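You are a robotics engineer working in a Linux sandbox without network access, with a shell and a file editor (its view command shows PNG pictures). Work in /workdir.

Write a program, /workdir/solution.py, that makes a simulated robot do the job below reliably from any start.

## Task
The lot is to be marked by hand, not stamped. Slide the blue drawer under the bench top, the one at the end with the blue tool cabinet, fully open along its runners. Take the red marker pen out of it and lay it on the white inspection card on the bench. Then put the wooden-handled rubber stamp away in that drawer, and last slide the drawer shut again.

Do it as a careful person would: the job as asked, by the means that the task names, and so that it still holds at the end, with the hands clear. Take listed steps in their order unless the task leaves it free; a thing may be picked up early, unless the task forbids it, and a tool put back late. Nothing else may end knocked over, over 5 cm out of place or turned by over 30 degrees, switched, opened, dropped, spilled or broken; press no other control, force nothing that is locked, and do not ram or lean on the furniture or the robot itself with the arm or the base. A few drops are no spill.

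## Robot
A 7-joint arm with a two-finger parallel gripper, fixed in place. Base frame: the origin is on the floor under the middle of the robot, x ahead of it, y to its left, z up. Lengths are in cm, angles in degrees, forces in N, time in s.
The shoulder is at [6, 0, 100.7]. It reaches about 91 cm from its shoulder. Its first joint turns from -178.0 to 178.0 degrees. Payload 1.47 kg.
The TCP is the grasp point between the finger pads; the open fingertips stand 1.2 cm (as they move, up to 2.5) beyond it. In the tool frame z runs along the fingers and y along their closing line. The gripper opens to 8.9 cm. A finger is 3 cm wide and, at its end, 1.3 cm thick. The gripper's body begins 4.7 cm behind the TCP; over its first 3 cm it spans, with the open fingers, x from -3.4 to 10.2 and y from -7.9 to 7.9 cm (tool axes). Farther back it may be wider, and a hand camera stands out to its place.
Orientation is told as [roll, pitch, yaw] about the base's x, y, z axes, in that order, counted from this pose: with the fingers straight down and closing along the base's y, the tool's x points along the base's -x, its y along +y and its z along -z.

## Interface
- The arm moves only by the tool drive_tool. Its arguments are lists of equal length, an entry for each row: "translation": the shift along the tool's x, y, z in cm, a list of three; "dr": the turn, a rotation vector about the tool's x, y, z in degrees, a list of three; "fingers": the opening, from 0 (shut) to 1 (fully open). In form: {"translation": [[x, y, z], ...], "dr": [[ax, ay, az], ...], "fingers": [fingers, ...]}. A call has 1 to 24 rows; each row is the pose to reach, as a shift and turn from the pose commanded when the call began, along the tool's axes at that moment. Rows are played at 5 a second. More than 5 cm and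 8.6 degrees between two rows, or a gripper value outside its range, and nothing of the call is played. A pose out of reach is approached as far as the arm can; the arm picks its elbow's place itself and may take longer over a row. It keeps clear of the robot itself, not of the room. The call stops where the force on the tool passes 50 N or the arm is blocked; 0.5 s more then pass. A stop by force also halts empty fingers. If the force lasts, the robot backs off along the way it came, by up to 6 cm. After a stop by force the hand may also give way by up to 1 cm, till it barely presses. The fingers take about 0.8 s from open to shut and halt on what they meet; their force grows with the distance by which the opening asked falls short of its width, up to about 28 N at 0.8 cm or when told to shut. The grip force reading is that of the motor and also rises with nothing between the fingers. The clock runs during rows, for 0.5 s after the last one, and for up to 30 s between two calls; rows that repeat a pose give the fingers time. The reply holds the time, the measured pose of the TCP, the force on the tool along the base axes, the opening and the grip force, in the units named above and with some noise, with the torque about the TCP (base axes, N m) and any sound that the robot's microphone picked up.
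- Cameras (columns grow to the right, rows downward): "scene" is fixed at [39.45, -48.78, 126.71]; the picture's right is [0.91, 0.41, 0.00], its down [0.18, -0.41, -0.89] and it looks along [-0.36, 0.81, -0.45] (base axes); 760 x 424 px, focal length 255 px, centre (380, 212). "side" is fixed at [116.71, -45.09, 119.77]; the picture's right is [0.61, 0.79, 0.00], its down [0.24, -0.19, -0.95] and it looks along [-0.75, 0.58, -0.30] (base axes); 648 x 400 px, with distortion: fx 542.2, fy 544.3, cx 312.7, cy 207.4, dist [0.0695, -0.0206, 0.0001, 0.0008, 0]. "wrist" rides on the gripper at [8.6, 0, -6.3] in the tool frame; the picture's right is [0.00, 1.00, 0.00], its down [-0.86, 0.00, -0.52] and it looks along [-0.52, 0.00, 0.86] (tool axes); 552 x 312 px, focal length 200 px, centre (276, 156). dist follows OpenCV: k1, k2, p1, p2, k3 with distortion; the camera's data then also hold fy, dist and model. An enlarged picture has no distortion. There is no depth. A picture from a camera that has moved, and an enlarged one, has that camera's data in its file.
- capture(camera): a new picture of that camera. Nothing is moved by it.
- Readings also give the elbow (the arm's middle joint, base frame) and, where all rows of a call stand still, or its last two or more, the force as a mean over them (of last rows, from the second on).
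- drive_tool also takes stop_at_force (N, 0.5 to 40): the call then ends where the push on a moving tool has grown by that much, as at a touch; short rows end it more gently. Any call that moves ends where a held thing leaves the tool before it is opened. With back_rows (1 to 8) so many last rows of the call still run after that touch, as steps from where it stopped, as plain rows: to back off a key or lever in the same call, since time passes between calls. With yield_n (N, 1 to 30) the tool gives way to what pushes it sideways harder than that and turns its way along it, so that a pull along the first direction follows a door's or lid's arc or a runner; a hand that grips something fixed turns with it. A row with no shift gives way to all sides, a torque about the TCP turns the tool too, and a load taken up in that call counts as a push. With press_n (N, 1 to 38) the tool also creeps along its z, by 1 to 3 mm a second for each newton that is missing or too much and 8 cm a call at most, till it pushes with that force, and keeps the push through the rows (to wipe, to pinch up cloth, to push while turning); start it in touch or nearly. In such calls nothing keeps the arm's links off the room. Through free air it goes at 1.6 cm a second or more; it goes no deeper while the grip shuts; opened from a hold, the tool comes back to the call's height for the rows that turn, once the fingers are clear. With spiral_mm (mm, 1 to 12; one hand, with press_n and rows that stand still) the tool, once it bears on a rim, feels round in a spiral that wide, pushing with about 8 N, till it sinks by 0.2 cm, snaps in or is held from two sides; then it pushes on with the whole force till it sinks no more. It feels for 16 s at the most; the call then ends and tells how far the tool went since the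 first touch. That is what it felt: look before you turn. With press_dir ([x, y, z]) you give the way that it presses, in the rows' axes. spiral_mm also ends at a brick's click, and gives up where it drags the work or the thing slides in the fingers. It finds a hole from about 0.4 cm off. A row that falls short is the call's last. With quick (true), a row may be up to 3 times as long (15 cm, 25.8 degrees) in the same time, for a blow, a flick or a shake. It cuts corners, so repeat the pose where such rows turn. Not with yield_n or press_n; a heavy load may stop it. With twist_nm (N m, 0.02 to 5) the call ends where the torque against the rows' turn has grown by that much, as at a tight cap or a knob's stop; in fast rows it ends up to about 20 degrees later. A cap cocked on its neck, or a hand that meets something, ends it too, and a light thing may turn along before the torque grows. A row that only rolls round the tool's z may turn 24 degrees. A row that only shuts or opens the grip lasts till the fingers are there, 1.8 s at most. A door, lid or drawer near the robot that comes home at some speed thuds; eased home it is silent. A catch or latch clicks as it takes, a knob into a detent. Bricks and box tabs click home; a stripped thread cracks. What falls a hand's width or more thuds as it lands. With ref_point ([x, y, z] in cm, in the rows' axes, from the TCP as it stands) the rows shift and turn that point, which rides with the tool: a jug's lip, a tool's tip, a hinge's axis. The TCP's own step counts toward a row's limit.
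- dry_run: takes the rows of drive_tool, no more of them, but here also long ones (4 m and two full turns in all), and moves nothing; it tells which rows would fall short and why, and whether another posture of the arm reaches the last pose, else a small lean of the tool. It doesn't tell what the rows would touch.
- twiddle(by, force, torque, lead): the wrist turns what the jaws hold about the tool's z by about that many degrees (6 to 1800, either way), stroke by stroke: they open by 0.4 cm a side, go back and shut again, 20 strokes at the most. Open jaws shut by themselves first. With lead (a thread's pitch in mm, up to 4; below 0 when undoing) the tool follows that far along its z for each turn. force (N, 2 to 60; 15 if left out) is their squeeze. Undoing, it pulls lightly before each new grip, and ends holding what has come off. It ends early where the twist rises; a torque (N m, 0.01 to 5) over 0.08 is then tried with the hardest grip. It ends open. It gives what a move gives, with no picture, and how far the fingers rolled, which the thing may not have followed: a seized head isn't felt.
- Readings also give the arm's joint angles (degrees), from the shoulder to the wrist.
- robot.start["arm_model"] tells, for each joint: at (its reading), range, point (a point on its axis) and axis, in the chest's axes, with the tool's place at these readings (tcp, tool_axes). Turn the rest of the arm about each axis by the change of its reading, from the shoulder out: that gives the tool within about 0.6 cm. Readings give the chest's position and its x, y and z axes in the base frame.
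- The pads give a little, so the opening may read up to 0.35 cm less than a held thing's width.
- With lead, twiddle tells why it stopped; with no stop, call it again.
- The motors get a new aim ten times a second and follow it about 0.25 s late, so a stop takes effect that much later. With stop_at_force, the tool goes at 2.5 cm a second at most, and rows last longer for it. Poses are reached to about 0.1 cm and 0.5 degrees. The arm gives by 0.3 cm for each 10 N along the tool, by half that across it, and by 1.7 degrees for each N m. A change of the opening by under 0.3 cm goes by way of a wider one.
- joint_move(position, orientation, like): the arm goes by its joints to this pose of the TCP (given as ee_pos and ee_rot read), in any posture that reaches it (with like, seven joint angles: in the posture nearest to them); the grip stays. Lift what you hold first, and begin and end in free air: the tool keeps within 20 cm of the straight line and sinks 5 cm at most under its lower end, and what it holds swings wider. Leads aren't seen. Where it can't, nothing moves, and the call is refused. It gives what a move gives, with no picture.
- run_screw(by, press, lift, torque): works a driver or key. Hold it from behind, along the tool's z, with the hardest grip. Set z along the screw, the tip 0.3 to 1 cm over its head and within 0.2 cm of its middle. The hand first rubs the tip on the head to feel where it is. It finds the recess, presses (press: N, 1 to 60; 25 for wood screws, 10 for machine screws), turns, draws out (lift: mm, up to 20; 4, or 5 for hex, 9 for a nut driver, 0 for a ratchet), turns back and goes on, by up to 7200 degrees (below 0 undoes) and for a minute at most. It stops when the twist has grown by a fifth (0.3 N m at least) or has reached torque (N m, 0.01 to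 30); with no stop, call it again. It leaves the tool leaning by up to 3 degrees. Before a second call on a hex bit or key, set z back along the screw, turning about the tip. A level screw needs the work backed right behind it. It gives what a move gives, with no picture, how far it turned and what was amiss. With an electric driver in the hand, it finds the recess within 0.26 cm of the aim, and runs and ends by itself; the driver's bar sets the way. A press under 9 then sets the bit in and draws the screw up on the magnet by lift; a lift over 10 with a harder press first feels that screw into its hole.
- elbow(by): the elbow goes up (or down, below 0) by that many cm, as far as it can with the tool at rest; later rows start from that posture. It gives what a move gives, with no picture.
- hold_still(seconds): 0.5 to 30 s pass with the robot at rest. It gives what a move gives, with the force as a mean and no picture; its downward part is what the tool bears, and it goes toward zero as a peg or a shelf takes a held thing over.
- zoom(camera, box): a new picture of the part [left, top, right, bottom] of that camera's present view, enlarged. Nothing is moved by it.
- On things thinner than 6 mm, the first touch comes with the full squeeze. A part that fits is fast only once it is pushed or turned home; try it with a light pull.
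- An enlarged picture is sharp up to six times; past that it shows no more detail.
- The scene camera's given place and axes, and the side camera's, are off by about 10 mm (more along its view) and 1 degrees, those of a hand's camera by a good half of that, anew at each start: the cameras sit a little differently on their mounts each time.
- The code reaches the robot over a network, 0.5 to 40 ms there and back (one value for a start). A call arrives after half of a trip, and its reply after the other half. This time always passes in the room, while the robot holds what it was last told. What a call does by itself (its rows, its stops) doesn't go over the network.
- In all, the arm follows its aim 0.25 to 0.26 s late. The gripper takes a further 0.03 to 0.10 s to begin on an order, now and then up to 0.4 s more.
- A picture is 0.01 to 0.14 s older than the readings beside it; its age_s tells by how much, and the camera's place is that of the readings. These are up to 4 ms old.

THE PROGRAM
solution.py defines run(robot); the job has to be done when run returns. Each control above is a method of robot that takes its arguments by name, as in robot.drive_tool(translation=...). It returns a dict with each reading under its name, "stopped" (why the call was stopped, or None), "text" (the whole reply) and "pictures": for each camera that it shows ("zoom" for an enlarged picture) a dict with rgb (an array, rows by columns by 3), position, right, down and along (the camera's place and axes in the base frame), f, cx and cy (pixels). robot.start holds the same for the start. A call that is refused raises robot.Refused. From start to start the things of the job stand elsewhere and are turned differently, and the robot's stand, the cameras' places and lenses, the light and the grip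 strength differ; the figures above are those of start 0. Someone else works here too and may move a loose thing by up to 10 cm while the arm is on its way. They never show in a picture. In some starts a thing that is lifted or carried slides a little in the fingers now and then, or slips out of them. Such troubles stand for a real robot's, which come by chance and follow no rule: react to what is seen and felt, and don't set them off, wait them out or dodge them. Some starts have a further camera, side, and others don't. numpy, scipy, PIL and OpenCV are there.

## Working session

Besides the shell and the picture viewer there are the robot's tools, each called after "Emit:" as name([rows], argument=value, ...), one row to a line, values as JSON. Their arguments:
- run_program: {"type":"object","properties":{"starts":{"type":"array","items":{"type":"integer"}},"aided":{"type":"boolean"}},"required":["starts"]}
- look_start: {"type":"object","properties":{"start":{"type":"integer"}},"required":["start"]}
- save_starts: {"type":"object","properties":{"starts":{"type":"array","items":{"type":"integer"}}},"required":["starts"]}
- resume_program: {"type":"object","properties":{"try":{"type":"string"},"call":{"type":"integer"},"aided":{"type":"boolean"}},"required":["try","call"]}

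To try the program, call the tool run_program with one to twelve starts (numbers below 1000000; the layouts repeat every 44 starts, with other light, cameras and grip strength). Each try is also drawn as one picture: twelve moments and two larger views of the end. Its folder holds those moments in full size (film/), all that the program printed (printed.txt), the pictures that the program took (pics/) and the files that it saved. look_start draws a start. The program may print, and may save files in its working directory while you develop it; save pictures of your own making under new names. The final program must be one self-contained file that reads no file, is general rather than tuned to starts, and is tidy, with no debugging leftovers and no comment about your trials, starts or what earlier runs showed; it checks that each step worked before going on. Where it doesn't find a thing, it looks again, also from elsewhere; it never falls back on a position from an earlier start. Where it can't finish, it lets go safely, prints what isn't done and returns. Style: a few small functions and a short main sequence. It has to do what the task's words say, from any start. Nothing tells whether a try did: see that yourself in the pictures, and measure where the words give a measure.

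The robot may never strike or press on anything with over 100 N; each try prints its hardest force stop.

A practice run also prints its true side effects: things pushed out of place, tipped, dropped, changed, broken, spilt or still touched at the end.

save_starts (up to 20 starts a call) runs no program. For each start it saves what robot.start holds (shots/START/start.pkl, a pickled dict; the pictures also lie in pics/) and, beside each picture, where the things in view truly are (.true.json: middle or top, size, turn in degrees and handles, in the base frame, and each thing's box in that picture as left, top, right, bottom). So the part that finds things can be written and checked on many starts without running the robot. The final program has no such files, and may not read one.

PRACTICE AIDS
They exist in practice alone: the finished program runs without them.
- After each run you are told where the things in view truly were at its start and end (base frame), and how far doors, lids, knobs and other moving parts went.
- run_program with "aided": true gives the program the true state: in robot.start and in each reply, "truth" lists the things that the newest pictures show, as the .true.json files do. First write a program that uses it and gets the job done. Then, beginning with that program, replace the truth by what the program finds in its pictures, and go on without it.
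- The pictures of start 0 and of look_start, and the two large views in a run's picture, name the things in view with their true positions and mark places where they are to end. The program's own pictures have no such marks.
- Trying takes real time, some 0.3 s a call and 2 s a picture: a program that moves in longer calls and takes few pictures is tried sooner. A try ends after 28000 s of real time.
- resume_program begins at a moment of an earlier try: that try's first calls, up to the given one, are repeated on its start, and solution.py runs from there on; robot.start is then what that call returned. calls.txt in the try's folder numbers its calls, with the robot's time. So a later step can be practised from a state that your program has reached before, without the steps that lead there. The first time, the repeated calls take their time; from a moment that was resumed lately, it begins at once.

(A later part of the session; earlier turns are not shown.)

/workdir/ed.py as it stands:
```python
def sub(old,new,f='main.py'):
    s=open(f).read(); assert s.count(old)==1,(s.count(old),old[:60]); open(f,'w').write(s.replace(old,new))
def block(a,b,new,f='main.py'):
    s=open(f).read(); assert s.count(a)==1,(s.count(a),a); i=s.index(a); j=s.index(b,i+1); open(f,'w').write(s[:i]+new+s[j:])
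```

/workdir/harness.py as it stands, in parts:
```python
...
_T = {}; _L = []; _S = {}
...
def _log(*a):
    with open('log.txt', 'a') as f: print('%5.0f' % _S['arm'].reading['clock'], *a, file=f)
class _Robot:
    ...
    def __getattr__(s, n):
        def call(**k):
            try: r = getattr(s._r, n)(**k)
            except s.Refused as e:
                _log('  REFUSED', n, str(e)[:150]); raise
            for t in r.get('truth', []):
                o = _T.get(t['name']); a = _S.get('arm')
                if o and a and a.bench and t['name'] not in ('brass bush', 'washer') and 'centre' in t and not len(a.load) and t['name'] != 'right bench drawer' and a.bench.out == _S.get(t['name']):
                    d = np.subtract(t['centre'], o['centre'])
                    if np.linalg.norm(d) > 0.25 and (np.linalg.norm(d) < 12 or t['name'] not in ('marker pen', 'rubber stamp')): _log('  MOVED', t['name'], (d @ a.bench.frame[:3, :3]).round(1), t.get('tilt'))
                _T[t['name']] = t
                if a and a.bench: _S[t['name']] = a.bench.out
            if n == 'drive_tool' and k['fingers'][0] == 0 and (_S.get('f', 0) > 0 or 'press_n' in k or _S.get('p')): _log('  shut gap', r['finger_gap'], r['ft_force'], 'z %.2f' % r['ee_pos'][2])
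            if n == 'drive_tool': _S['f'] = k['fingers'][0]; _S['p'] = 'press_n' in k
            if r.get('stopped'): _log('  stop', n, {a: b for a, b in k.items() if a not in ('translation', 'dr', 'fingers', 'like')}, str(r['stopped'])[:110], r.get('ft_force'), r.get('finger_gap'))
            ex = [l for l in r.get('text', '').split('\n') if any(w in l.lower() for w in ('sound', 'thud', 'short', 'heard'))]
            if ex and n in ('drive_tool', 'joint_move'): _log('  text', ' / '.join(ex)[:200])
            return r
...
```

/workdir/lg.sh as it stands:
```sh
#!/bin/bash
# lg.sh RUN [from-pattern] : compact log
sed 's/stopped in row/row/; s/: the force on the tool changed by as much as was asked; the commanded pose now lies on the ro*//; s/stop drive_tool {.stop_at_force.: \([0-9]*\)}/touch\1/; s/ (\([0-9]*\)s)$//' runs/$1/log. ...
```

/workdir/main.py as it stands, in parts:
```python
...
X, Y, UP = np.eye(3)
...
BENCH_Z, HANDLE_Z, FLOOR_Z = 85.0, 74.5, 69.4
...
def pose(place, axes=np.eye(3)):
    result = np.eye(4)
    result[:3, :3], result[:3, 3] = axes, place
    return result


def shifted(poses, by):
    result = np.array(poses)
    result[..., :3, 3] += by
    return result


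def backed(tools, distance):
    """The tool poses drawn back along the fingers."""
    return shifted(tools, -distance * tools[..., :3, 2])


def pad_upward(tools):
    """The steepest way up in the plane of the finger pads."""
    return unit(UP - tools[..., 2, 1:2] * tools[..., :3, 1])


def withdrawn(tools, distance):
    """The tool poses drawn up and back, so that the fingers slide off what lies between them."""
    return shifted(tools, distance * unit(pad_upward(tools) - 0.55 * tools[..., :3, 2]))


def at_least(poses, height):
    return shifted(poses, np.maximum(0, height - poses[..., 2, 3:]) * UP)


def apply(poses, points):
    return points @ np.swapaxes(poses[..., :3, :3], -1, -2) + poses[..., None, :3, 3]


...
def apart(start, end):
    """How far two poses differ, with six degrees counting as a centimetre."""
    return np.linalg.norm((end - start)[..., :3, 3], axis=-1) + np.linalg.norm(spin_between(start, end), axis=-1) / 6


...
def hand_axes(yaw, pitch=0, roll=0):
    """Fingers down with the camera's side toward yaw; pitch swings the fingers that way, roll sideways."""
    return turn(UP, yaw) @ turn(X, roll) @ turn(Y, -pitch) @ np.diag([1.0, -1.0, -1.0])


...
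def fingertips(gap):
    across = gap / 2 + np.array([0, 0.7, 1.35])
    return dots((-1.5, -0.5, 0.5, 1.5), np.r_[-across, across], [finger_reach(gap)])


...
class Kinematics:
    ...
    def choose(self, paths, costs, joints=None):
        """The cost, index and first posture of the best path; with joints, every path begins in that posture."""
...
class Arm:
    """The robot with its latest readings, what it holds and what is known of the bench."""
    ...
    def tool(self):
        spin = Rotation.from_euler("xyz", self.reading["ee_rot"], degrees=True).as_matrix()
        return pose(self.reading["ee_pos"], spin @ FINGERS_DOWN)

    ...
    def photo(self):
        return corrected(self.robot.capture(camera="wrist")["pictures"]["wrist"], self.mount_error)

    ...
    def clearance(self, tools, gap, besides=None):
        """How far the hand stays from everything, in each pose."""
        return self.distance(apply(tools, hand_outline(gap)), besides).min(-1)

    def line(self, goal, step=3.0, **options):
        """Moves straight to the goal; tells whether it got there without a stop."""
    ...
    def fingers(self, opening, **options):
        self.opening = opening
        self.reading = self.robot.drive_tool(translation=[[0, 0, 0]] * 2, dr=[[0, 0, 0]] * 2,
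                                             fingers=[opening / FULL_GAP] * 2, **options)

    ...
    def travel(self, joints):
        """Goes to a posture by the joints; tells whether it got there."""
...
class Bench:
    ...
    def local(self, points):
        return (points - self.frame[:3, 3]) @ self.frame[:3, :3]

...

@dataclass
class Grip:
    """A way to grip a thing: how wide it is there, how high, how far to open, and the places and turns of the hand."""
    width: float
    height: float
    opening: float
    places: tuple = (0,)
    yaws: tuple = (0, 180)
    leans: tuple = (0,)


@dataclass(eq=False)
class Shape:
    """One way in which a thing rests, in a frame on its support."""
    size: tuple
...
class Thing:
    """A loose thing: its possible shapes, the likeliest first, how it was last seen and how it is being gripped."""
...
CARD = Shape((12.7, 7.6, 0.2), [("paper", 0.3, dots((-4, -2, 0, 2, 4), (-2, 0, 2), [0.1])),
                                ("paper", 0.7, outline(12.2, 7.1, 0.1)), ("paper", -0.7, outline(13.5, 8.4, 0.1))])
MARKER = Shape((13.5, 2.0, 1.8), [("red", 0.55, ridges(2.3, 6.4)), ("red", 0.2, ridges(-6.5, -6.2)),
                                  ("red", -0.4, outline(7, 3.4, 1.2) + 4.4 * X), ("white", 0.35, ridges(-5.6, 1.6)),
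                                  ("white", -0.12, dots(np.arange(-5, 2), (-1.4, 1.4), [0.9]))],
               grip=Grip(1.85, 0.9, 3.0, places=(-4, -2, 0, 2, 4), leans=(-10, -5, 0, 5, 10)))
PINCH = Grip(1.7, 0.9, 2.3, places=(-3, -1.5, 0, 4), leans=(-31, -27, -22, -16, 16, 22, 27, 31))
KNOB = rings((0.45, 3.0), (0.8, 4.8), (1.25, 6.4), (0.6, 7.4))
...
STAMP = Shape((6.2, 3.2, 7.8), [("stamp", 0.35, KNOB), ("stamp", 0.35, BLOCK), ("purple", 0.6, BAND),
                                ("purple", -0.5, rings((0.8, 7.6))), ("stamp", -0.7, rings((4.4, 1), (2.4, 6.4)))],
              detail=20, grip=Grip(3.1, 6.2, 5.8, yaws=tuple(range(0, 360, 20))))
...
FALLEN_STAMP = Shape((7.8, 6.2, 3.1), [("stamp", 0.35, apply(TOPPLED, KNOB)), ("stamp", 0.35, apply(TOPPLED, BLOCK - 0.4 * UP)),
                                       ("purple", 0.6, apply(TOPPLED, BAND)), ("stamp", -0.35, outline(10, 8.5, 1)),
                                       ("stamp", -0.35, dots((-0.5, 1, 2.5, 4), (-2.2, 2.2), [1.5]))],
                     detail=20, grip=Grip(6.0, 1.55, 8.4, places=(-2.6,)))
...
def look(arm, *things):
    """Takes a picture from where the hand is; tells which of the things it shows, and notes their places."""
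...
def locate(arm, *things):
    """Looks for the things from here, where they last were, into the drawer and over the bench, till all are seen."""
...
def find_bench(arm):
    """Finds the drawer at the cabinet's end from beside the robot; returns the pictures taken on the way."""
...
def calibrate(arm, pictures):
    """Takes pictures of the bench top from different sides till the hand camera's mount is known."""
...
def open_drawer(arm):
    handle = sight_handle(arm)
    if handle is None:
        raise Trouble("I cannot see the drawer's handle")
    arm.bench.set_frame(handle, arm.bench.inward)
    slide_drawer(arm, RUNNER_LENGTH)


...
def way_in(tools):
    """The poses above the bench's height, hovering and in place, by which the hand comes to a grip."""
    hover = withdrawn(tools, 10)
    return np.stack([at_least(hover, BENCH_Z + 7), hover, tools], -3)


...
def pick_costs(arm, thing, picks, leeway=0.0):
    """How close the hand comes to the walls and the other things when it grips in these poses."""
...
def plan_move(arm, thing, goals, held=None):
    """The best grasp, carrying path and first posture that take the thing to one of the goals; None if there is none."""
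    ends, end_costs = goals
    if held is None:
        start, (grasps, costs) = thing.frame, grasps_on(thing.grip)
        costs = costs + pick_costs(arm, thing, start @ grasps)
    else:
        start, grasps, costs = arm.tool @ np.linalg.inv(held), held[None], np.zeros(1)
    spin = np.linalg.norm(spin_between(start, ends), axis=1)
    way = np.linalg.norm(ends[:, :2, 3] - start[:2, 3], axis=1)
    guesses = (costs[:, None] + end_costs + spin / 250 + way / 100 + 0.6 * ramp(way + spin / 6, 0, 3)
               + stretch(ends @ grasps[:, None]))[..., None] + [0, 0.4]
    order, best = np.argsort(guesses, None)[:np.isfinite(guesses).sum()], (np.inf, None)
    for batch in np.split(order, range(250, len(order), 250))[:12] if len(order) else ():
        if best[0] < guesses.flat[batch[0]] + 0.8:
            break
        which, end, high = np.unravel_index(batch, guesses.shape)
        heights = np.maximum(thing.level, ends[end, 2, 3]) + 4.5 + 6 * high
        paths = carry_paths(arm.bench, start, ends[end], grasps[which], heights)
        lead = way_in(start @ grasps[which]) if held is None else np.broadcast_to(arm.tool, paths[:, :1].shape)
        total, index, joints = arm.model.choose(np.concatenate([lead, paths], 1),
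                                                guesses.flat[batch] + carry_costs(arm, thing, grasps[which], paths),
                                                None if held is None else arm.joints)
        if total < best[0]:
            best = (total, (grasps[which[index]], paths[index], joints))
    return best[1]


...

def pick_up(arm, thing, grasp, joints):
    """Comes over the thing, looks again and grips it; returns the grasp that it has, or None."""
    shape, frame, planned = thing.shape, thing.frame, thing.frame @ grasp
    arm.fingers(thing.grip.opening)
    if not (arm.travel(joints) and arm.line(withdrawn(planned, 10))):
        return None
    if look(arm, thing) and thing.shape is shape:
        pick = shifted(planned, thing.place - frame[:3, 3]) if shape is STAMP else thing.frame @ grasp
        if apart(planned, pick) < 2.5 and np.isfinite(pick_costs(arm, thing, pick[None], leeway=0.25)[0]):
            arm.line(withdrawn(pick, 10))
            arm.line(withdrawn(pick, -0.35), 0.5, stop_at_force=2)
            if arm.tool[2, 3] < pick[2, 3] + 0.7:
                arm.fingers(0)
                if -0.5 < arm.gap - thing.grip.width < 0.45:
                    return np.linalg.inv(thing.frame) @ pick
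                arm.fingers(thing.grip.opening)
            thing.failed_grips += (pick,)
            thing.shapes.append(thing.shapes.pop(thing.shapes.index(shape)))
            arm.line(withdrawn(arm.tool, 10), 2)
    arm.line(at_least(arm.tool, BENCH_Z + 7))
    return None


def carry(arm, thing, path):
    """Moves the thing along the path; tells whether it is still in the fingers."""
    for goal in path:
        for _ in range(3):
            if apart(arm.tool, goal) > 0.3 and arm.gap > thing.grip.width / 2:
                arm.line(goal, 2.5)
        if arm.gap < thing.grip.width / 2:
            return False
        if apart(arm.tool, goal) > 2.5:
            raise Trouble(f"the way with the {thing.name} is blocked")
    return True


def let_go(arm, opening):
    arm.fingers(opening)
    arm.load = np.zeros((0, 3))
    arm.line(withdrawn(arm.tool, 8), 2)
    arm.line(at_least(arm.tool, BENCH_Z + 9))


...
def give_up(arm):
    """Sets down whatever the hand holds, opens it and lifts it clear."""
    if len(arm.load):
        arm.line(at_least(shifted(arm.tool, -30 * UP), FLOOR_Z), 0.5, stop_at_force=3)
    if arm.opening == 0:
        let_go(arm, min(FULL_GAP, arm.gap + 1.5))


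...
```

Emit:
run_program(starts=[0,42,10,27,3,5], aided=true)

```text
start 0: the program ran to its end; ended at 282 s after 150 calls; force stops 0; side effects: d pen was pushed out of place; picture: runs/019_start0/film.png
truly, at the start (base frame, cm): right bench drawer middle [62.0, 51.5, 72.6], slid to 0.0 (shut 0.0, open 38.0); inspection card middle [41.4, 39.3, 85.1], turned -74.0 degrees; rubber stamp middle [37.0, 48.6, 88.9], turned 0.0 degrees
truly, at the end (base frame, cm): right bench drawer middle [62.0, 51.5, 72.6], slid to 0.0 (shut 0.0, open 38.0); marker pen middle [41.3, 39.3, 86.2], turned -32.0 degrees; inspection card middle [41.4, 39.3, 85.1], turned -74.0 degrees; rubber stamp middle [50.5, 53.2, 73.3], turned 6.0 degrees; pen middle [48.8, 41.5, 69.8], turned -33.0 degrees
truly, parts that move: right bench drawer slides from 0 (shut) to 380 (open) mm: 0 at the start, 0 to 380 on the way, 0 at the end; parts scale tare button slides from 0 (shut) to 2 (open) mm: -0 at the start, -0 to -0 on the way, -0 at the end
The job is done.

start 42: the program ran to its end; ended at 81 s after 48 calls; force stops 0; side effects: none; picture: runs/019_start42/film.png
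truly, at the start (base frame, cm): right bench drawer middle [61.5, -52.0, 72.6], slid to 0.0 (shut 0.0, open 38.0); inspection card middle [79.6, -42.6, 85.1], turned -164.0 degrees; rubber stamp middle [50.3, -43.5, 88.9], turned -152.0 degrees
truly, at the end (base frame, cm): right bench drawer middle [23.5, -52.0, 72.6], slid to 38.0 (shut 0.0, open 38.0); marker pen middle [10.6, -40.0, 70.2], turned -89.0 degrees; inspection card middle [79.6, -42.6, 85.1], turned -164.0 degrees; rubber stamp middle [50.3, -43.5, 88.9], turned -152.0 degrees; bench drawer right top [30.0, -52.0, 69.4], turned -90.0 degrees; pen middle [17.4, -40.0, 69.9], turned -98.0 degrees; ruler middle [33.0, -52.0, 69.5], turned -88.0 degrees; masking tape middle [19.0, -64.0, 70.6], turned -90.0 degrees
truly, parts that move: right bench drawer slides from 0 (shut) to 380 (open) mm: 0 at the start, 0 to 380 on the way, 380 at the end; parts scale tare button slides from 0 (shut) to 2 (open) mm: -0 at the start, -0 to -0 on the way, -0 at the end
Stopped because the marker is out of reach. Not done: lay the marker on the card, put the stamp in the drawer, shut the drawer.

start 10: the program ran to its end; ended at 193 s after 103 calls; force stops 0; side effects: none; picture: runs/019_start10/film.png
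truly, at the start (base frame, cm): right bench drawer middle [56.5, -67.0, 72.6], slid to 0.0 (shut 0.0, open 38.0); inspection card middle [65.3, -53.3, 85.1], turned -167.0 degrees; rubber stamp middle [62.6, -65.4, 88.9], turned -105.0 degrees
truly, at the end (base frame, cm): right bench drawer middle [56.5, -67.0, 72.6], slid to 0.0 (shut 0.0, open 38.0); marker pen middle [65.4, -52.9, 86.1], turned 149.0 degrees; inspection card middle [65.3, -53.3, 85.1], turned -168.0 degrees; rubber stamp middle [58.3, -62.9, 73.3], turned -74.0 degrees
truly, parts that move: right bench drawer slides from 0 (shut) to 380 (open) mm: 0 at the start, 0 to 380 on the way, 0 at the end; parts scale tare button slides from 0 (shut) to 2 (open) mm: -0 at the start, -0 to -0 on the way, -0 at the end
The job is done.

start 27: the program ran to its end; ended at 278 s after 157 calls; force stops 0; side effects: none; picture: runs/019_start27/film.png
truly, at the start (base frame, cm): right bench drawer middle [87.3, -0.3, 72.6], slid to 0.0 (shut 0.0, open 38.0); inspection card middle [84.5, 0.4, 85.1], turned -162.0 degrees; rubber stamp middle [90.2, 26.3, 88.9], turned -75.0 degrees
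truly, at the end (base frame, cm): right bench drawer middle [87.3, -0.3, 72.6], slid to 0.0 (shut 0.0, open 38.0); marker pen middle [84.6, 0.2, 86.1], turned -176.0 degrees; inspection card middle [84.5, 0.4, 85.1], turned -162.0 degrees; rubber stamp middle [87.5, 1.6, 73.3], turned -54.0 degrees; masking tape middle [92.6, -12.0, 70.6], turned -45.0 degrees; pen middle [79.1, 4.4, 69.9], turned -53.0 degrees
truly, parts that move: right bench drawer slides from 0 (shut) to 380 (open) mm: 0 at the start, 0 to 380 on the way, 0 at the end
The job is done.

start 3: the program ran to its end; ended at 199 s after 112 calls; force stops 0; side effects: none; picture: runs/019_start3/film.png
truly, at the start (base frame, cm): right bench drawer middle [62.0, 51.5, 72.6], slid to 0.0 (shut 0.0, open 38.0); inspection card middle [60.3, 65.5, 85.1], turned 3.0 degrees; rubber stamp middle [46.1, 63.2, 88.9], turned 49.0 degrees
truly, at the end (base frame, cm): right bench drawer middle [62.0, 51.5, 72.6], slid to 0.0 (shut 0.0, open 38.0); inspection card middle [60.3, 65.5, 85.1], turned 3.0 degrees; rubber stamp middle [65.7, 53.3, 73.3], turned 55.0 degrees; masking tape middle [74.0, 47.0, 70.6], turned 0.0 degrees; pen middle [56.7, 49.0, 69.9], turned -8.0 degrees
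truly, parts that move: right bench drawer slides from 0 (shut) to 380 (open) mm: 0 at the start, 0 to 380 on the way, 0 at the end; parts scale tare button slides from 0 (shut) to 2 (open) mm: -0 at the start, -0 to -0 on the way, -0 at the end
The job is done.

start 5: the program ran to its end; ended at 183 s after 105 calls; force stops 0; side effects: none; picture: runs/019_start5/film.png
truly, at the start (base frame, cm): right bench drawer middle [80.3, -7.4, 72.6], slid to 0.0 (shut 0.0, open 38.0); inspection card middle [69.9, -6.8, 85.1], turned 101.0 degrees; rubber stamp middle [63.9, 5.0, 88.9], turned -118.0 degrees
truly, at the end (base frame, cm): right bench drawer middle [80.3, -7.4, 72.6], slid to 0.0 (shut 0.0, open 38.0); marker pen middle [69.7, -7.0, 86.1], turned -63.0 degrees; inspection card middle [69.9, -6.8, 85.1], turned 101.0 degrees; rubber stamp middle [66.4, -1.6, 73.3], turned -129.0 degrees; pen middle [75.4, -6.1, 69.9], turned -53.0 degrees
truly, parts that move: right bench drawer slides from 0 (shut) to 380 (open) mm: 0 at the start, 0 to 380 on the way, 0 at the end
The job is done.
```

```bash
cd /workdir && for s in 0 42 27; do echo == $s; ./lg.sh 019_start$s 'slide_drawer' | grep -v 'carry True\|held\|card f\|stamp f' | head -62; done
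```

```text
== 0
   46 slide_drawer done
   46   see#4 marker f200 0.00   
   49   see#5 marker f200 0.77  [-12.1 -29.5  69.4] yaw 4 err [-0.11  0.14] -1 tilt 0
   49   see#6 marker f368 0.91  [-12.1 -29.5  69.4] yaw 4 err [-0.1   0.08] -1 tilt 0
   49 cramped True inf
   49 plan_move marker  grasp [0.  1.5 3.4] tilt 31 -> [ -8.9 -16.2  69.4] carry z 74
   61   see#7 marker f200 0.87  [-12.1 -29.4  69.4] yaw 5 err [-0.11  0.21] -0 tilt 0
   62   touch2 row 21 [-0.4, -0.1, 0.9] 2.37
   67   shut gap 1.55 [0.7, -0.1, 0.9] z 72.57
   68 pick_up True gap 1.55
   73 carry False gap 0.00 at [ -9.1 -17.   77.1]
   77   see#8 marker f200 0.82  [-10.2 -21.3  69.4] yaw -4 err [-0.01  0.2 ] 0 tilt 0
   77 cramped True 8.74
   77 plan_move marker  grasp [4.  1.5 3.4] tilt 31 -> [ -8.9 -16.2  69.4] carry z 74
   89   see#9 marker f200 1.02  [-10.1 -21.3  69.4] yaw -5 err [0.04 0.17] -1 tilt 0
   95   shut gap 1.57 [-0.9, -0.5, 1.7] z 72.64
   96 pick_up True gap 1.57
   98 carry False gap 0.02 at [ -5.4 -20.1  75.3]
  103   see#10 marker f200 0.92  [-10.3 -22.3  69.4] yaw -5 err [0.04 0.19] -1 tilt 36
  103 cramped True 9.13
  103 plan_move marker  grasp [0.  1.5 3.4] tilt 31 -> [ -6.4 -18.8  69.4] carry z 74
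  111   see#11 marker f200 1.01  [-10.3 -22.3  69.4] yaw -5 err [0.08 0.2 ] -1 tilt 36
  112   touch2 row 21 [0.3, -0.2, 0.9] 2.29
  117   shut gap 0.01 [-0.8, 2.2, 8.1] z 72.99
  118   MOVED marker pen [-0.  -0.5  0. ] 54
  123 pick_up False gap 2.30
  123   see#12 marker f200 0.99  [-10.2 -22.7  69.4] yaw -5 err [0.04 0.08] -1 tilt 54
  123 cramped True 9.13
  123 plan_move marker  grasp [0.  1.5 3.4] tilt 31 -> [ -8.9 -18.8  69.4] carry z 74
  136   see#13 marker f200 0.96  [-10.4 -22.7  69.4] yaw -5 err [-0.13  0.1 ] -1 tilt 54
  137   touch2 row 21 [-0.1, 0.3, 1.1] 2.3
  142   shut gap 1.47 [0.6, 0.8, 0.3] z 72.62
  143 pick_up True gap 1.47
  155   see#14 marker f200 0.93  [ -8.9 -24.6  69.4] yaw -7 err [0.06 0.12] 0 tilt 54
  155 cramped False 0.22
  155 plan_move marker  grasp [2.  0.  2.5] tilt 0 -> [-20.7   7.9  85.1] carry z 90
  163   see#15 marker f200 0.87  [ -9.  -24.6  69.4] yaw -7 err [-0.07  0.12] 0 tilt 54
  164   touch2 row 21 [0.7, 0.3, 1.3] 3.0
  170   shut gap 1.8 [0.1, 0.2, -0.1] z 71.94
  171 pick_up True gap 1.80
  174 carry False gap 0.05 at [ -6.6 -24.9  85.7]
  178   see#16 marker f200 0.88  [ -7.7 -22.6  69.4] yaw -5 err [-0.07 -0.03] 0 tilt 72
  178 cramped False 0.13
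  178 plan_move marker  grasp [0.2 0.  2.7] tilt 12 -> [-20.7   7.9  85.1] carry z 90
  185   see#17 marker f200 0.85  [ -7.8 -22.5  69.4] yaw -5 err [-0.14  0.07] 0 tilt 72
  186   touch2 row 21 [0.0, -1.0, 0.8] 3.0
  191   shut gap 1.65 [1.4, 0.2, 0.1] z 72.19
  192 pick_up True gap 1.65
  203   touch3 row 9 [-0.9, 0.8, 0.7] 1.65
  208   see#20 marker f200 0.87  [-21.   8.  85.] yaw -31 err [-0.33  0.22] 1 tilt 72
  213 plan_move stamp  grasp [0.  0.  7.2] tilt 0 -> [-11.4 -16.2  69.4] carry z 90
  231   shut gap 3.12 [0.0, 0.0, 0.4] z 91.99
  233 pick_up True gap 3.12
  244   touch3 row 7 [0.3, -0.3, 0.5] 2.99
  250 handle_grasp out 38.0 reach 0.0 tilt 50 j [-29.  52.   1.  76.  42.  84. -46.]
  261   shut gap 1.15 [-1.4, 2.1, 3.1] z 75.30
  263   MOVED pen [ 0. 36.  0.] 54
  263   MOVED ruler [ 0. 36.  0.] 0
  263   MOVED insulating tape [ 0. 36.  0.] 0
  267   MOVED rubber stamp [0.  1.8 0. ] 0
  267   MOVED pen [0.  1.8 0. ] 54
  267   MOVED ruler [0.  1.8 0. ] 0
== 42
   54 slide_drawer done
   54   see#4 marker f200 0.00   
   58   see#5 marker f200 0.75  [-12.  -30.   69.4] yaw 5 err [-0.03  0.17] -0 tilt 0
   58   see#6 marker f362 0.93  [-12.  -30.   69.4] yaw 5 err [-0.05  0.18] 0 tilt 0
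   58 cramped True inf
   58 plan_move marker  grasp [4.  1.5 3.4] tilt 31 -> [ -3.9 -18.8  69.4] carry z 80
   69   see#7 marker f200 0.78  [-11.9 -29.8  69.4] yaw 4 err [0.04 0.38] -1 tilt 0
   70   touch2 row 21 [-0.7, -0.1, 0.1] 2.31
   75   MOVED marker pen [ 0.  -0.3  0. ] 19
   75   shut gap 0.0 [1.0, -0.6, 1.1] z 72.83
   76   MOVED marker pen [ 0.  -0.5 -0.1] 54
   81 pick_up False gap 2.28
   81   see#8 marker f200 0.96  [-12.  -30.7  69.4] yaw 0 err [0.01 0.29] -1 tilt 54
   81 cramped True inf
   81 plan_move None
   81 plan_move None
   81 give_up 
== 27
   48 slide_drawer done
   48   see#4 marker f200 0.00   
   52   see#5 marker f200 0.83  [ -4.9 -29.3  69.4] yaw 178 err [ 0.13 -0.05] -0 tilt 0
   52   see#6 marker f349 0.95  [ -4.9 -29.3  69.4] yaw 178 err [0.1 0. ] -1 tilt 0
   52 cramped True inf
   52 plan_move marker  grasp [-1.5 -1.5  3.4] tilt 31 -> [ -6.4 -16.2  69.4] carry z 74
   61   see#7 marker f200 0.93  [ -4.6 -29.4  69.4] yaw 179 err [ 0.44 -0.06] -0 tilt 0
   62   touch2 row 21 [-0.3, -0.1, 1.3] 2.31
   67   shut gap 1.34 [0.0, -0.3, 1.7] z 72.68
   68 pick_up True gap 1.34
   83 carry False gap 0.01 at [ -9.5 -22.7  77.5]
   87   see#8 marker f200 0.99  [-13.6 -29.4  69.4] yaw 166 err [0.22 0.18] -0 tilt 145
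   87 cramped True inf
   87 plan_move marker  grasp [-0.  -1.5  3.4] tilt 31 -> [ -6.4 -16.2  69.4] carry z 80
   99   see#9 marker f200 0.97  [-13.8 -29.5  69.4] yaw 168 err [0.06 0.17] 1 tilt 145
  105   shut gap 0.01 [2.2, 0.9, 7.1] z 73.02
  111 pick_up False gap 2.26
  111   see#10 marker f200 0.97  [-13.8 -29.6  69.4] yaw 168 err [-0.01  0.15] 0 tilt 145
  111 cramped True inf
  111 plan_move marker  grasp [-2.8 -1.6  3.6] tilt 33 -> [ -3.9 -16.2  69.4] carry z 80
  123   see#11 marker f200 0.00   
  125 pick_up False gap 2.26
  125   see#12 marker f200 0.00   
  131   see#13 marker f200 0.79  [-13.5 -29.6  69.4] yaw 169 err [0.22 0.13] 1 tilt 145
  131   see#14 marker f414 0.89  [-13.6 -29.6  69.4] yaw 168 err [0.19 0.1 ] -0 tilt 145
  131 cramped True inf
  131 plan_move marker  grasp [ 0.2 -1.6  3.6] tilt 33 -> [ -3.9 -16.2  69.4] carry z 80
  141   see#15 marker f200 1.02  [-13.8 -29.5  69.4] yaw 169 err [0.   0.17] 1 tilt 145
  142   touch2 row 21 [0.6, -1.2, 1.4] 2.26
  147   shut gap 1.5 [-0.3, 0.4, 0.2] z 72.82
  148 pick_up True gap 1.50
  165   see#16 marker f200 1.01  [ -4.2 -17.8  69.4] yaw 169 err [-0.04  0.22] -0 tilt 162
  165 cramped False 0.58
  165 plan_move marker  grasp [-3.4 -0.   2.9] tilt 38 -> [-2.3 18.8 85.1] carry z 90
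  176   see#17 marker f200 0.95  [ -4.1 -17.9  69.4] yaw 168 err [0.11 0.16] -1 tilt 162
  177   touch2 row 21 [0.8, 0.2, 0.1] 3.0
  182   shut gap 1.7 [0.3, -0.2, 0.9] z 72.31
  183 pick_up True gap 1.70
  195   touch3 row 9 [-0.4, -0.4, -0.2] 1.7
  200   see#20 marker f200 0.78  [-2.2 18.6 85. ] yaw -131 err [0.02 0.01] 1 tilt 162
  208 plan_move stamp  grasp [-0.1 -0.7  6.9] tilt 48 -> [  1.1 -16.2  69.4] carry z 90
  214   MOVED steel parts dish [-1.9 19.   0. ] 0
  215   MOVED steel parts dish [  1.9 -19.    0. ] 0
  215   MOVED steel parts dish [-1.9 19.   0. ] 0
  216   MOVED steel parts dish [  1.9 -19.    0. ] 0
  218   MOVED nut [4.5 3.5 0. ] 0
  222   MOVED nut [-4.5 -3.5  0. ] 0
  222   MOVED nut [4.5 3.5 0. ] 0
  222   shut gap 3.06 [0.2, -0.6, 0.2] z 91.55
  224 pick_up True gap 3.06
  238   touch3 row 9 [0.0, 0.3, 1.2] 3.06
  244 handle_grasp out 38.0 reach 0.0 tilt 50 j [-69.  50.   1.  80.  45.  80. -44.]
  258   shut gap 1.22 [1.0, 1.7, 3.0] z 75.51
  259   MOVED masking tape [ 0.  35.9  0. ] 0
  259   MOVED pen [ 0.  35.9  0. ] 0
  259   MOVED ruler [ 0.  35.9  0. ] 0
  259   MOVED insulating tape [ 0.2 35.9  0. ] 0
  264   MOVED rubber stamp [0.1 1.8 0. ] 0
  264   MOVED masking tape [0.1 1.8 0. ] 0
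  264   MOVED pen [0.1 1.8 0. ] 0
  264   MOVED ruler [0.1 1.8 0. ] 0
  264   MOVED insulating tape [-0.1  1.8  0. ] 0
```

```bash
cd /workdir && cat > probe2.py <<'EOF'

def _tr(arm, tag):
    arm.photo(); t=_T['marker pen']; _log('   ', tag, arm.bench.local(np.array(t['centre'])).round(2), 'tilt', t['tilt'], 'gap', arm.gap, arm.reading['ft_force'], 'grip', arm.reading['grip_force'], 'z', arm.reading['ee_pos'][2])
def _paths(arm, frame, place, lean, opening):
    paths=[]
    for yaw in (0,180):
        for s in (1,-1):
            g = backed(pose((place,0,0.87), hand_axes(yaw,0,s*lean)), 1.0)
            g = shifted(g, max(0,-apply(g,fingertips(opening))[:,2].min())*pad_upward(g)/pad_upward(g)[2])
            p = frame@g
            if p[:3,2]@arm.bench.inward<0: paths.append(way_in(p))
    return np.array(paths)
def _run(robot):
    arm = Arm(robot)
    card, marker, stamp = Thing("card", [CARD], (BENCH_Z,)), Thing("marker", [MARKER]), Thing("stamp", [STAMP, FALLEN_STAMP])
    calibrate(arm, find_bench(arm))
    arm.bench.things = [marker, stamp]
    locate(arm, card); open_drawer(arm); b=arm.bench
    locate(arm, marker)
    for lean in WALL:
        paths=_paths(arm, b.frame@pose((0,-26.5,FLOOR_Z+0.3)), 0, lean, 2.3)
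        _,i,j = arm.model.choose(paths, np.zeros(len(paths)))
        arm.fingers(2.3); arm.travel(j); arm.line(paths[i,1]); arm.line(paths[i,2],1)
        arm.line(shifted(arm.tool,-6*b.inward),0.12,stop_at_force=2)
        _log('WALL', lean, 'model clear %.2f'%arm.clearance(arm.tool,2.3,marker), 'tips from wall %.2f'%(b.local(backed(arm.tool,-2.46)[:3,3])[1]+32.25), arm.reading['ft_force'])
        arm.line(shifted(arm.tool,1*b.inward)); arm.line(withdrawn(arm.tool,8)); arm.line(at_least(arm.tool,94))
    for lean, place, squeeze, dy in TRIALS:
        opening=2.3
        paths=shifted(_paths(arm, marker.frame, place, lean, opening), -0.2*b.inward)
        _,i,j = arm.model.choose(paths, np.zeros(len(paths)))
        _log('TRIAL', lean, place, squeeze, i, 'clear %.2f' % arm.clearance(paths[i or 0,2], opening, marker))
        if j is None: continue
        arm.fingers(opening); arm.travel(j); p=paths[i,2]; arm.line(paths[i,1]); f=marker.frame
        look(arm, marker); p = marker.frame@np.linalg.inv(f)@p
        arm.line(withdrawn(p,10)); arm.line(withdrawn(p,-0.5),0.5,stop_at_force=2); _tr(arm,'down')
        arm.fingers(1.8); arm.line(shifted(arm.tool,-0.5*UP),0.06,stop_at_force=1.5); _tr(arm,'deeper')
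        arm.fingers(squeeze); _tr(arm,'pinched')
        low=arm.tool
        arm.line(shifted(low,0.25*UP),0.2)
        arm.line(shifted(low,0.25*UP+dy*b.inward),0.5,stop_at_force=3); _tr(arm,'moved')
        if HOLD: arm.reading=robot.hold_still(seconds=15); _tr(arm,'held')
        arm.line(shifted(low,0.1*UP+dy*b.inward),0.2)
        let_go(arm,opening); look(arm,marker); _tr(arm,'left')
WALL=(12,20,30); HOLD=1
TRIALS=[(33,-1,1.3,0.3),(33,-3,1.2,-0.3),(36,-1,1.3,0.0),(31,4,1.4,0.3),(31,0,1.3,1.5)]
EOF
cat main.py harness.py probe2.py > solution.py
```

```text
(no output)
```

Emit:
run_program(starts=[42], aided=true)

```text
start 42: the program ran to its end; ended at 286 s after 175 calls; force stops 0; side effects: none; picture: runs/020_start42/film.png
truly, at the start (base frame, cm): right bench drawer middle [61.5, -52.0, 72.6], slid to 0.0 (shut 0.0, open 38.0); inspection card middle [79.6, -42.6, 85.1], turned -164.0 degrees; rubber stamp middle [50.3, -43.5, 88.9], turned -152.0 degrees
truly, at the end (base frame, cm): right bench drawer middle [23.5, -52.0, 72.6], slid to 38.0 (shut 0.0, open 38.0); marker pen middle [12.8, -40.1, 70.2], turned -84.0 degrees; inspection card middle [79.6, -42.6, 85.1], turned -164.0 degrees; rubber stamp middle [50.3, -43.5, 88.9], turned -152.0 degrees; bench drawer right top [30.0, -52.0, 69.4], turned -90.0 degrees; pen middle [17.4, -40.0, 69.9], turned -98.0 degrees; ruler middle [33.0, -52.0, 69.5], turned -88.0 degrees; insulating tape middle [42.0, -39.0, 70.3], turned -90.0 degrees; masking tape middle [19.0, -64.0, 70.6], turned -90.0 degrees
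truly, parts that move: right bench drawer slides from 0 (shut) to 380 (open) mm: 0 at the start, 0 to 380 on the way, 380 at the end; parts scale tare button slides from 0 (shut) to 2 (open) mm: -0 at the start, -0 to -0 on the way, -0 at the end
```

```bash
cd /workdir && ./lg.sh 020_start42 slide_drawer | grep -v 'see#\|MOVED mark'
```

```text
   53 slide_drawer done
   66   touch2 row 15 [1.1, -0.7, 0.1] 2.35
   70 WALL 12 model clear 0.09 tips from wall 4.25 [1.1, -0.7, 0.1]
   79   touch2 row 24 [1.0, 0.8, -0.1] 2.32
   84 WALL 20 model clear 0.03 tips from wall 3.41 [1.0, 0.8, -0.1]
   99   touch2 row 10 [1.2, 0.4, 0.6] 2.33
  102 WALL 30 model clear 0.01 tips from wall 2.36 [1.2, 0.4, 0.6]
  105 TRIAL 33 -1 1.3 0 clear 0.22
  110   touch2 row 22 [-1.3, 0.1, 1.1] 2.32
  116     down [-11.91 -30.17  70.3 ] tilt 0 gap 2.32 [-1.3, 0.1, 1.1] grip 0.1 z 72.64
  117   stop drive_tool {'stop_at_force': 1.5} row 5 [-0.1, 0.6, 1.4] 1.78
  118     deeper [-11.91 -30.17  70.3 ] tilt 0 gap 1.78 [-0.1, 0.6, 1.4] grip 0.0 z 72.51
  119     pinched [-11.91 -30.17  70.3 ] tilt 0 gap 1.55 [-0.5, -0.7, -0.4] grip 4.7 z 72.5
  121     moved [-11.91 -29.87  70.6 ] tilt 0 gap 1.55 [0.1, 0.0, -1.3] grip 5.7 z 72.79
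  136     held [-11.91 -29.87  70.6 ] tilt 0 gap 1.55 [-0.8, 0.8, 0.2] grip 5.3 z 72.79
  141     left [-11.81 -30.57  70.2 ] tilt 54 gap 2.28 [0.0, 0.4, -0.1] grip 0.1 z 93.92
  141 TRIAL 33 -3 1.2 0 clear -0.34
  146   touch2 row 22 [0.8, -0.4, -0.3] 2.28
  151     down [-11.81 -30.57  70.2 ] tilt 54 gap 2.28 [0.8, -0.4, -0.3] grip 0.0 z 73.08
  154     deeper [-11.81 -30.57  70.2 ] tilt 54 gap 1.79 [-0.3, 0.3, 0.8] grip 0.1 z 72.6
  155     pinched [-11.81 -30.47  70.2 ] tilt 49 gap 1.24 [0.0, 0.4, 3.0] grip 1.1 z 72.71
  157     moved [-11.71 -30.67  70.2 ] tilt 54 gap 1.19 [-0.4, 0.2, 0.2] grip 0.0 z 72.95
  172     held [-11.71 -30.67  70.2 ] tilt 54 gap 1.19 [-0.6, -0.4, -1.3] grip 0.1 z 72.94
  177     left [-11.71 -30.67  70.2 ] tilt 54 gap 2.25 [0.7, -0.1, 0.3] grip 0.1 z 94.06
  177 TRIAL 36 -1 1.3 0 clear 0.07
  182   touch2 row 22 [0.9, -1.2, -0.6] 2.25
  187     down [-11.71 -30.67  70.2 ] tilt 54 gap 2.25 [0.9, -1.2, -0.6] grip 0.0 z 72.78
  188   stop drive_tool {'stop_at_force': 1.5} row 7 [0.1, 0.6, 1.5] 1.75
  190     deeper [-11.71 -30.67  70.2 ] tilt 54 gap 1.75 [0.1, 0.6, 1.5] grip 0.1 z 72.47
  191     pinched [-11.71 -30.67  70.2 ] tilt 52 gap 1.32 [0.6, -0.6, 2.4] grip 1.4 z 72.57
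  193     moved [-11.71 -30.67  70.2 ] tilt 54 gap 1.26 [-0.4, 0.4, 0.4] grip 0.0 z 72.86
  208     held [-11.71 -30.67  70.2 ] tilt 54 gap 1.26 [0.0, -0.8, 0.2] grip 0.1 z 72.84
  214     left [-11.71 -30.77  70.2 ] tilt 54 gap 2.35 [-0.3, 0.7, -0.4] grip 0.0 z 93.95
  214 TRIAL 31 4 1.4 0 clear -0.08
  218   touch2 row 21 [0.2, 0.1, 0.2] 2.35
  223     down [-11.71 -30.77  70.2 ] tilt 54 gap 2.35 [0.2, 0.1, 0.2] grip 0.1 z 72.97
  224   stop drive_tool {'stop_at_force': 1.5} row 9 [0.2, 0.0, 0.3] 1.76
  226     deeper [-11.71 -30.77  70.2 ] tilt 54 gap 1.76 [0.2, 0.0, 0.3] grip 0.2 z 72.58
  227     pinched [-11.71 -30.67  70.2 ] tilt 53 gap 1.65 [-0.8, -0.4, 1.9] grip 6.5 z 72.62
  229     moved [-11.71 -30.37  70.5 ] tilt 53 gap 1.65 [0.6, 1.1, 0.3] grip 5.3 z 72.9
  245     held [-11.71 -30.37  70.5 ] tilt 53 gap 1.65 [-0.5, -0.6, 0.0] grip 6.1 z 72.88
  249     left [-11.81 -30.27  70.2 ] tilt 54 gap 2.27 [0.3, -0.9, -0.1] grip 0.1 z 93.81
  249 TRIAL 31 0 1.3 0 clear -0.18
  254   touch2 row 22 [0.5, -0.4, -0.2] 2.27
  260     down [-11.81 -30.27  70.2 ] tilt 54 gap 2.27 [0.5, -0.4, -0.2] grip 0.1 z 72.62
  261   stop drive_tool {'stop_at_force': 1.5} row 6 [0.3, 0.1, 0.8] 1.74
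  263     deeper [-11.81 -30.27  70.2 ] tilt 54 gap 1.74 [0.3, 0.1, 0.8] grip 0.0 z 72.47
  264     pinched [-11.81 -30.27  70.2 ] tilt 54 gap 1.56 [0.1, -0.2, -0.1] grip 8.3 z 72.49
  266     moved [-11.72 -28.77  70.5 ] tilt 54 gap 1.56 [0.0, -1.2, -0.4] grip 8.1 z 72.84
  281     held [-11.72 -28.77  70.5 ] tilt 54 gap 1.56 [1.3, 0.0, 0.2] grip 8.2 z 72.84
  286     left [-11.82 -28.77  70.2 ] tilt 54 gap 2.32 [-0.9, -0.3, -1.1] grip 0.0 z 93.91
```

```bash
cd /workdir
cat > e.py <<'EOF'
from ed import *
block('@dataclass\nclass Grip','@dataclass(eq=False)\nclass Shape','''@dataclass
class Grip:
    """A way to grip a thing and carry it."""
    width: float            # of the thing, as the fingers read it
    height: float
    opening: float
    places: tuple = (0,)    # along the thing
    yaws: tuple = (0, 180)
    leans: tuple = (0,)     # toward one of the fingers
    shut_to: float = 0      # an opening near the width gives a light grip
    lift: float = 4.5


''')
sub("PINCH = Grip(1.7, 0.9, 2.3, places=(-3, -1.5, 0, 4), leans=(-31, -27, -22, -16, 16, 22, 27, 31))",
    "PINCH = Grip(1.55, 0.9, 2.3, places=(-3, -1.5, 0, 4), leans=(-37, -33, -30, -26, -20, 20, 26, 30, 33, 37), shut_to=1.2, lift=2.8)")
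sub("ends[end, 2, 3]) + 4.5 + 6 * high","ends[end, 2, 3]) + thing.grip.lift + 6 * high")
block('def pick_up(','def carry(','''def holding(arm, grip):
    return arm.gap > (grip.width + grip.shut_to) / 2


def close_on(arm, grip):
    """Shuts the fingers; for a light grip they first come near the thing and sink as deep as that lets them."""
    if grip.shut_to:
        arm.fingers(grip.width + 0.25)
        arm.line(withdrawn(arm.tool, -0.6), 0.06, stop_at_force=1.5)
    arm.fingers(grip.shut_to)
    return holding(arm, grip) and abs(arm.gap - grip.width) < 0.48


def pick_up(arm, thing, grasp, joints):
    """Comes over the thing, looks again and grips it; returns the grasp that it has, or None."""
    shape, frame, planned = thing.shape, thing.frame, thing.frame @ grasp
    arm.fingers(thing.grip.opening)
    if not (arm.travel(joints) and arm.line(withdrawn(planned, 10))):
        return None
    if look(arm, thing) and thing.shape is shape:
        pick = shifted(planned, thing.place - frame[:3, 3]) if shape is STAMP else thing.frame @ grasp
        if apart(planned, pick) < 2.5 and np.isfinite(pick_costs(arm, thing, pick[None], leeway=0.25)[0]):
            arm.line(withdrawn(pick, 10))
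            arm.line(withdrawn(pick, -0.35), 0.5, stop_at_force=2)
            if arm.tool[2, 3] < pick[2, 3] + 0.7:
                if close_on(arm, thing.grip):
                    return np.linalg.inv(thing.frame) @ pick
                arm.fingers(thing.grip.opening)
            thing.failed_grips += (pick,)
            thing.shapes.append(thing.shapes.pop(thing.shapes.index(shape)))
            arm.line(withdrawn(arm.tool, 10), 2)
    arm.line(at_least(arm.tool, BENCH_Z + 7))
    return None


''')
sub("apart(arm.tool, goal) > 0.3 and arm.gap > thing.grip.width / 2:","apart(arm.tool, goal) > 0.3 and holding(arm, thing.grip):")
sub("        if arm.gap < thing.grip.width / 2:","        if not holding(arm, thing.grip):")
sub("    if arm.opening == 0:\n","    if len(arm.load) or arm.opening == 0:\n")
sub("('brass bush', 'washer')","('brass bush', 'washer', 'nut', 'steel parts dish', 'ruler', 'insulating tape', 'masking tape')",'harness.py')
sub("k['fingers'][0] == 0 and (_S.get('f', 0) > 0 or","k['fingers'][0] < .15 and (_S.get('f', 0) > .15 or",'harness.py')
sub("if np.linalg.norm(d) > 0.25 and (","if np.linalg.norm(d) > 0.25 and not (_S['f'] == 0 and abs(a.gap - 1.2) < .3) and (",'harness.py')
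sub("_S = {}","_S = {'f': 1}",'harness.py')
EOF
python3 e.py; cat main.py harness.py > solution.py
cat > sm.sh <<'EOF'
#!/bin/bash
# sm.sh RUNNO : one-line-per-event digest
for d in runs/$1_*; do echo "== $(basename $d)"; grep -h 'cramped\|pick_up\|carry False\|MOVED\|REFUSED\|Traceback\|give_up\|stop drive_tool {}\|stop joint\|text\|plan_move.*  grasp\|plan_move None' $d/log.txt | sed 's/ ([0-9]*s)$//; s/^ *//; s/plan_move //; s/ carry z.*//; s/grasp \[\( *[-0-9.]*\)[^]]*\]/@\1/; s/pick_up /pick /; s/  */ /g; s/ 69.4\]/ drawer]/; s/ 85\.[01 ]*\]/ top]/' | cut -c1-110 | paste -sd'|' | fold -w 2000; done
EOF
chmod +x sm.sh
```

```text
(no output)
```

Emit:
run_program(starts=[0,42,27,10], aided=true)

```text
start 0: the program ran to its end; ended at 183 s after 105 calls; force stops 0; side effects: none; picture: runs/021_start0/film.png
truly, at the start (base frame, cm): right bench drawer middle [62.0, 51.5, 72.6], slid to 0.0 (shut 0.0, open 38.0); inspection card middle [41.4, 39.3, 85.1], turned -74.0 degrees; rubber stamp middle [37.0, 48.6, 88.9], turned 0.0 degrees
truly, at the end (base frame, cm): right bench drawer middle [62.0, 51.5, 72.6], slid to 0.0 (shut 0.0, open 38.0); marker pen middle [41.3, 39.5, 86.1], turned -30.0 degrees; inspection card middle [41.4, 39.3, 85.1], turned -75.0 degrees; rubber stamp middle [50.5, 53.4, 73.3], turned 9.0 degrees; pen middle [50.0, 45.9, 69.9], turned -8.0 degrees
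truly, parts that move: right bench drawer slides from 0 (shut) to 380 (open) mm: 0 at the start, 0 to 380 on the way, 0 at the end; parts scale tare button slides from 0 (shut) to 2 (open) mm: -0 at the start, -0 to -0 on the way, -0 at the end
The job is done.

start 42: the program ran to its end; ended at 213 s after 128 calls; force stops 0; side effects: none; picture: runs/021_start42/film.png
truly, at the start (base frame, cm): right bench drawer middle [61.5, -52.0, 72.6], slid to 0.0 (shut 0.0, open 38.0); inspection card middle [79.6, -42.6, 85.1], turned -164.0 degrees; rubber stamp middle [50.3, -43.5, 88.9], turned -152.0 degrees
truly, at the end (base frame, cm): right bench drawer middle [61.5, -52.0, 72.6], slid to -0.0 (shut 0.0, open 38.0); marker pen middle [79.6, -43.0, 86.1], turned -43.0 degrees; inspection card middle [79.6, -42.6, 85.1], turned -164.0 degrees; rubber stamp middle [63.1, -47.9, 73.3], turned -159.0 degrees; pen middle [55.4, -40.0, 69.9], turned -98.0 degrees; masking tape middle [57.0, -64.0, 70.6], turned -90.0 degrees
truly, parts that move: right bench drawer slides from 0 (shut) to 380 (open) mm: 0 at the start, 0 to 380 on the way, -0 at the end; parts scale tare button slides from 0 (shut) to 2 (open) mm: -0 at the start, -0 to -0 on the way, -0 at the end
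The job is done.

start 27: the program ran to its end; ended at 196 s after 121 calls; force stops 0; side effects: none; picture: runs/021_start27/film.png
truly, at the start (base frame, cm): right bench drawer middle [87.3, -0.3, 72.6], slid to 0.0 (shut 0.0, open 38.0); inspection card middle [84.5, 0.4, 85.1], turned -162.0 degrees; rubber stamp middle [90.2, 26.3, 88.9], turned -75.0 degrees
truly, at the end (base frame, cm): right bench drawer middle [87.3, -0.3, 72.6], slid to 0.0 (shut 0.0, open 38.0); inspection card middle [84.5, 0.4, 85.1], turned -162.0 degrees; rubber stamp middle [89.6, 0.3, 73.3], turned -63.0 degrees; masking tape middle [92.6, -12.0, 70.6], turned -45.0 degrees; pen middle [79.1, 4.4, 69.9], turned -53.0 degrees
truly, parts that move: right bench drawer slides from 0 (shut) to 380 (open) mm: 0 at the start, 0 to 380 on the way, 0 at the end
The job is done.

start 10: the program ran to its end; ended at 190 s after 106 calls; force stops 0; side effects: none; picture: runs/021_start10/film.png
truly, at the start (base frame, cm): right bench drawer middle [56.5, -67.0, 72.6], slid to 0.0 (shut 0.0, open 38.0); inspection card middle [65.3, -53.3, 85.1], turned -167.0 degrees; rubber stamp middle [62.6, -65.4, 88.9], turned -105.0 degrees
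truly, at the end (base frame, cm): right bench drawer middle [56.5, -67.0, 72.6], slid to 0.0 (shut 0.0, open 38.0); marker pen middle [65.0, -53.5, 86.1], turned 147.0 degrees; inspection card middle [65.3, -53.3, 85.1], turned -167.0 degrees; rubber stamp middle [58.3, -65.6, 73.3], turned -74.0 degrees; masking tape middle [52.0, -79.0, 70.6], turned -90.0 degrees
truly, parts that move: right bench drawer slides from 0 (shut) to 380 (open) mm: 0 at the start, 0 to 380 on the way, 0 at the end; parts scale tare button slides from 0 (shut) to 2 (open) mm: -0 at the start, -0 to -0 on the way, -0 at the end
The job is done.
```

```bash
cd /workdir && ./sm.sh 021
```

```text
== 021_start0
47 cramped True inf|47 marker @0. tilt 33 -> [ -8.9 -16.2 drawer]|68 pick True gap 1.51|81 cramped False 0.13|81 marker @0.2 tilt 12 -> [-20.6 7.9 top]|97 pick True gap 1.68|118 stamp @0. tilt 0 -> [-11.4 -16.2 drawer]|136 pick True gap 3.11
== 021_start10
49 cramped True inf|49 marker @ 0. tilt 33 -> [ -6.4 -18.8 drawer]|68 pick True gap 1.49|82 cramped False 0.13|82 marker @ 2.4 tilt 25 -> [-13.6 28.9 top]|101 pick True gap 1.97|119 stamp @-0.1 tilt 48 -> [ -1.4 -18.8 drawer]|137 pick True gap 3.03
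== 021_start27
49 cramped True inf|49 marker @-1.5 tilt 33 -> [ -6.4 -16.2 drawer]|68 pick True gap 1.48|94 cramped False 0.31|94 marker @ 2.4 tilt 25 -> [-1.9 18.9 top]|112 pick True gap 2.00|131 stamp @ 0.1 tilt 48 -> [ 1.1 -16.2 drawer]|146 pick True gap 3.06
== 021_start42
58 cramped True inf|58 marker @0. tilt 33 -> [ -3.9 -21.3 drawer]|78 pick True gap 1.51|95 cramped False 0.13|95 marker @-2.6 tilt 38 -> [-9.5 38.3 top]|111 pick True gap 1.67|138 stamp @0. tilt 0 -> [ -1.4 -18.8 drawer]|147 pick False gap 5.88|147 stamp @0. tilt 0 -> [ -1.4 -18.8 drawer]|162 pick True gap 3.13
```

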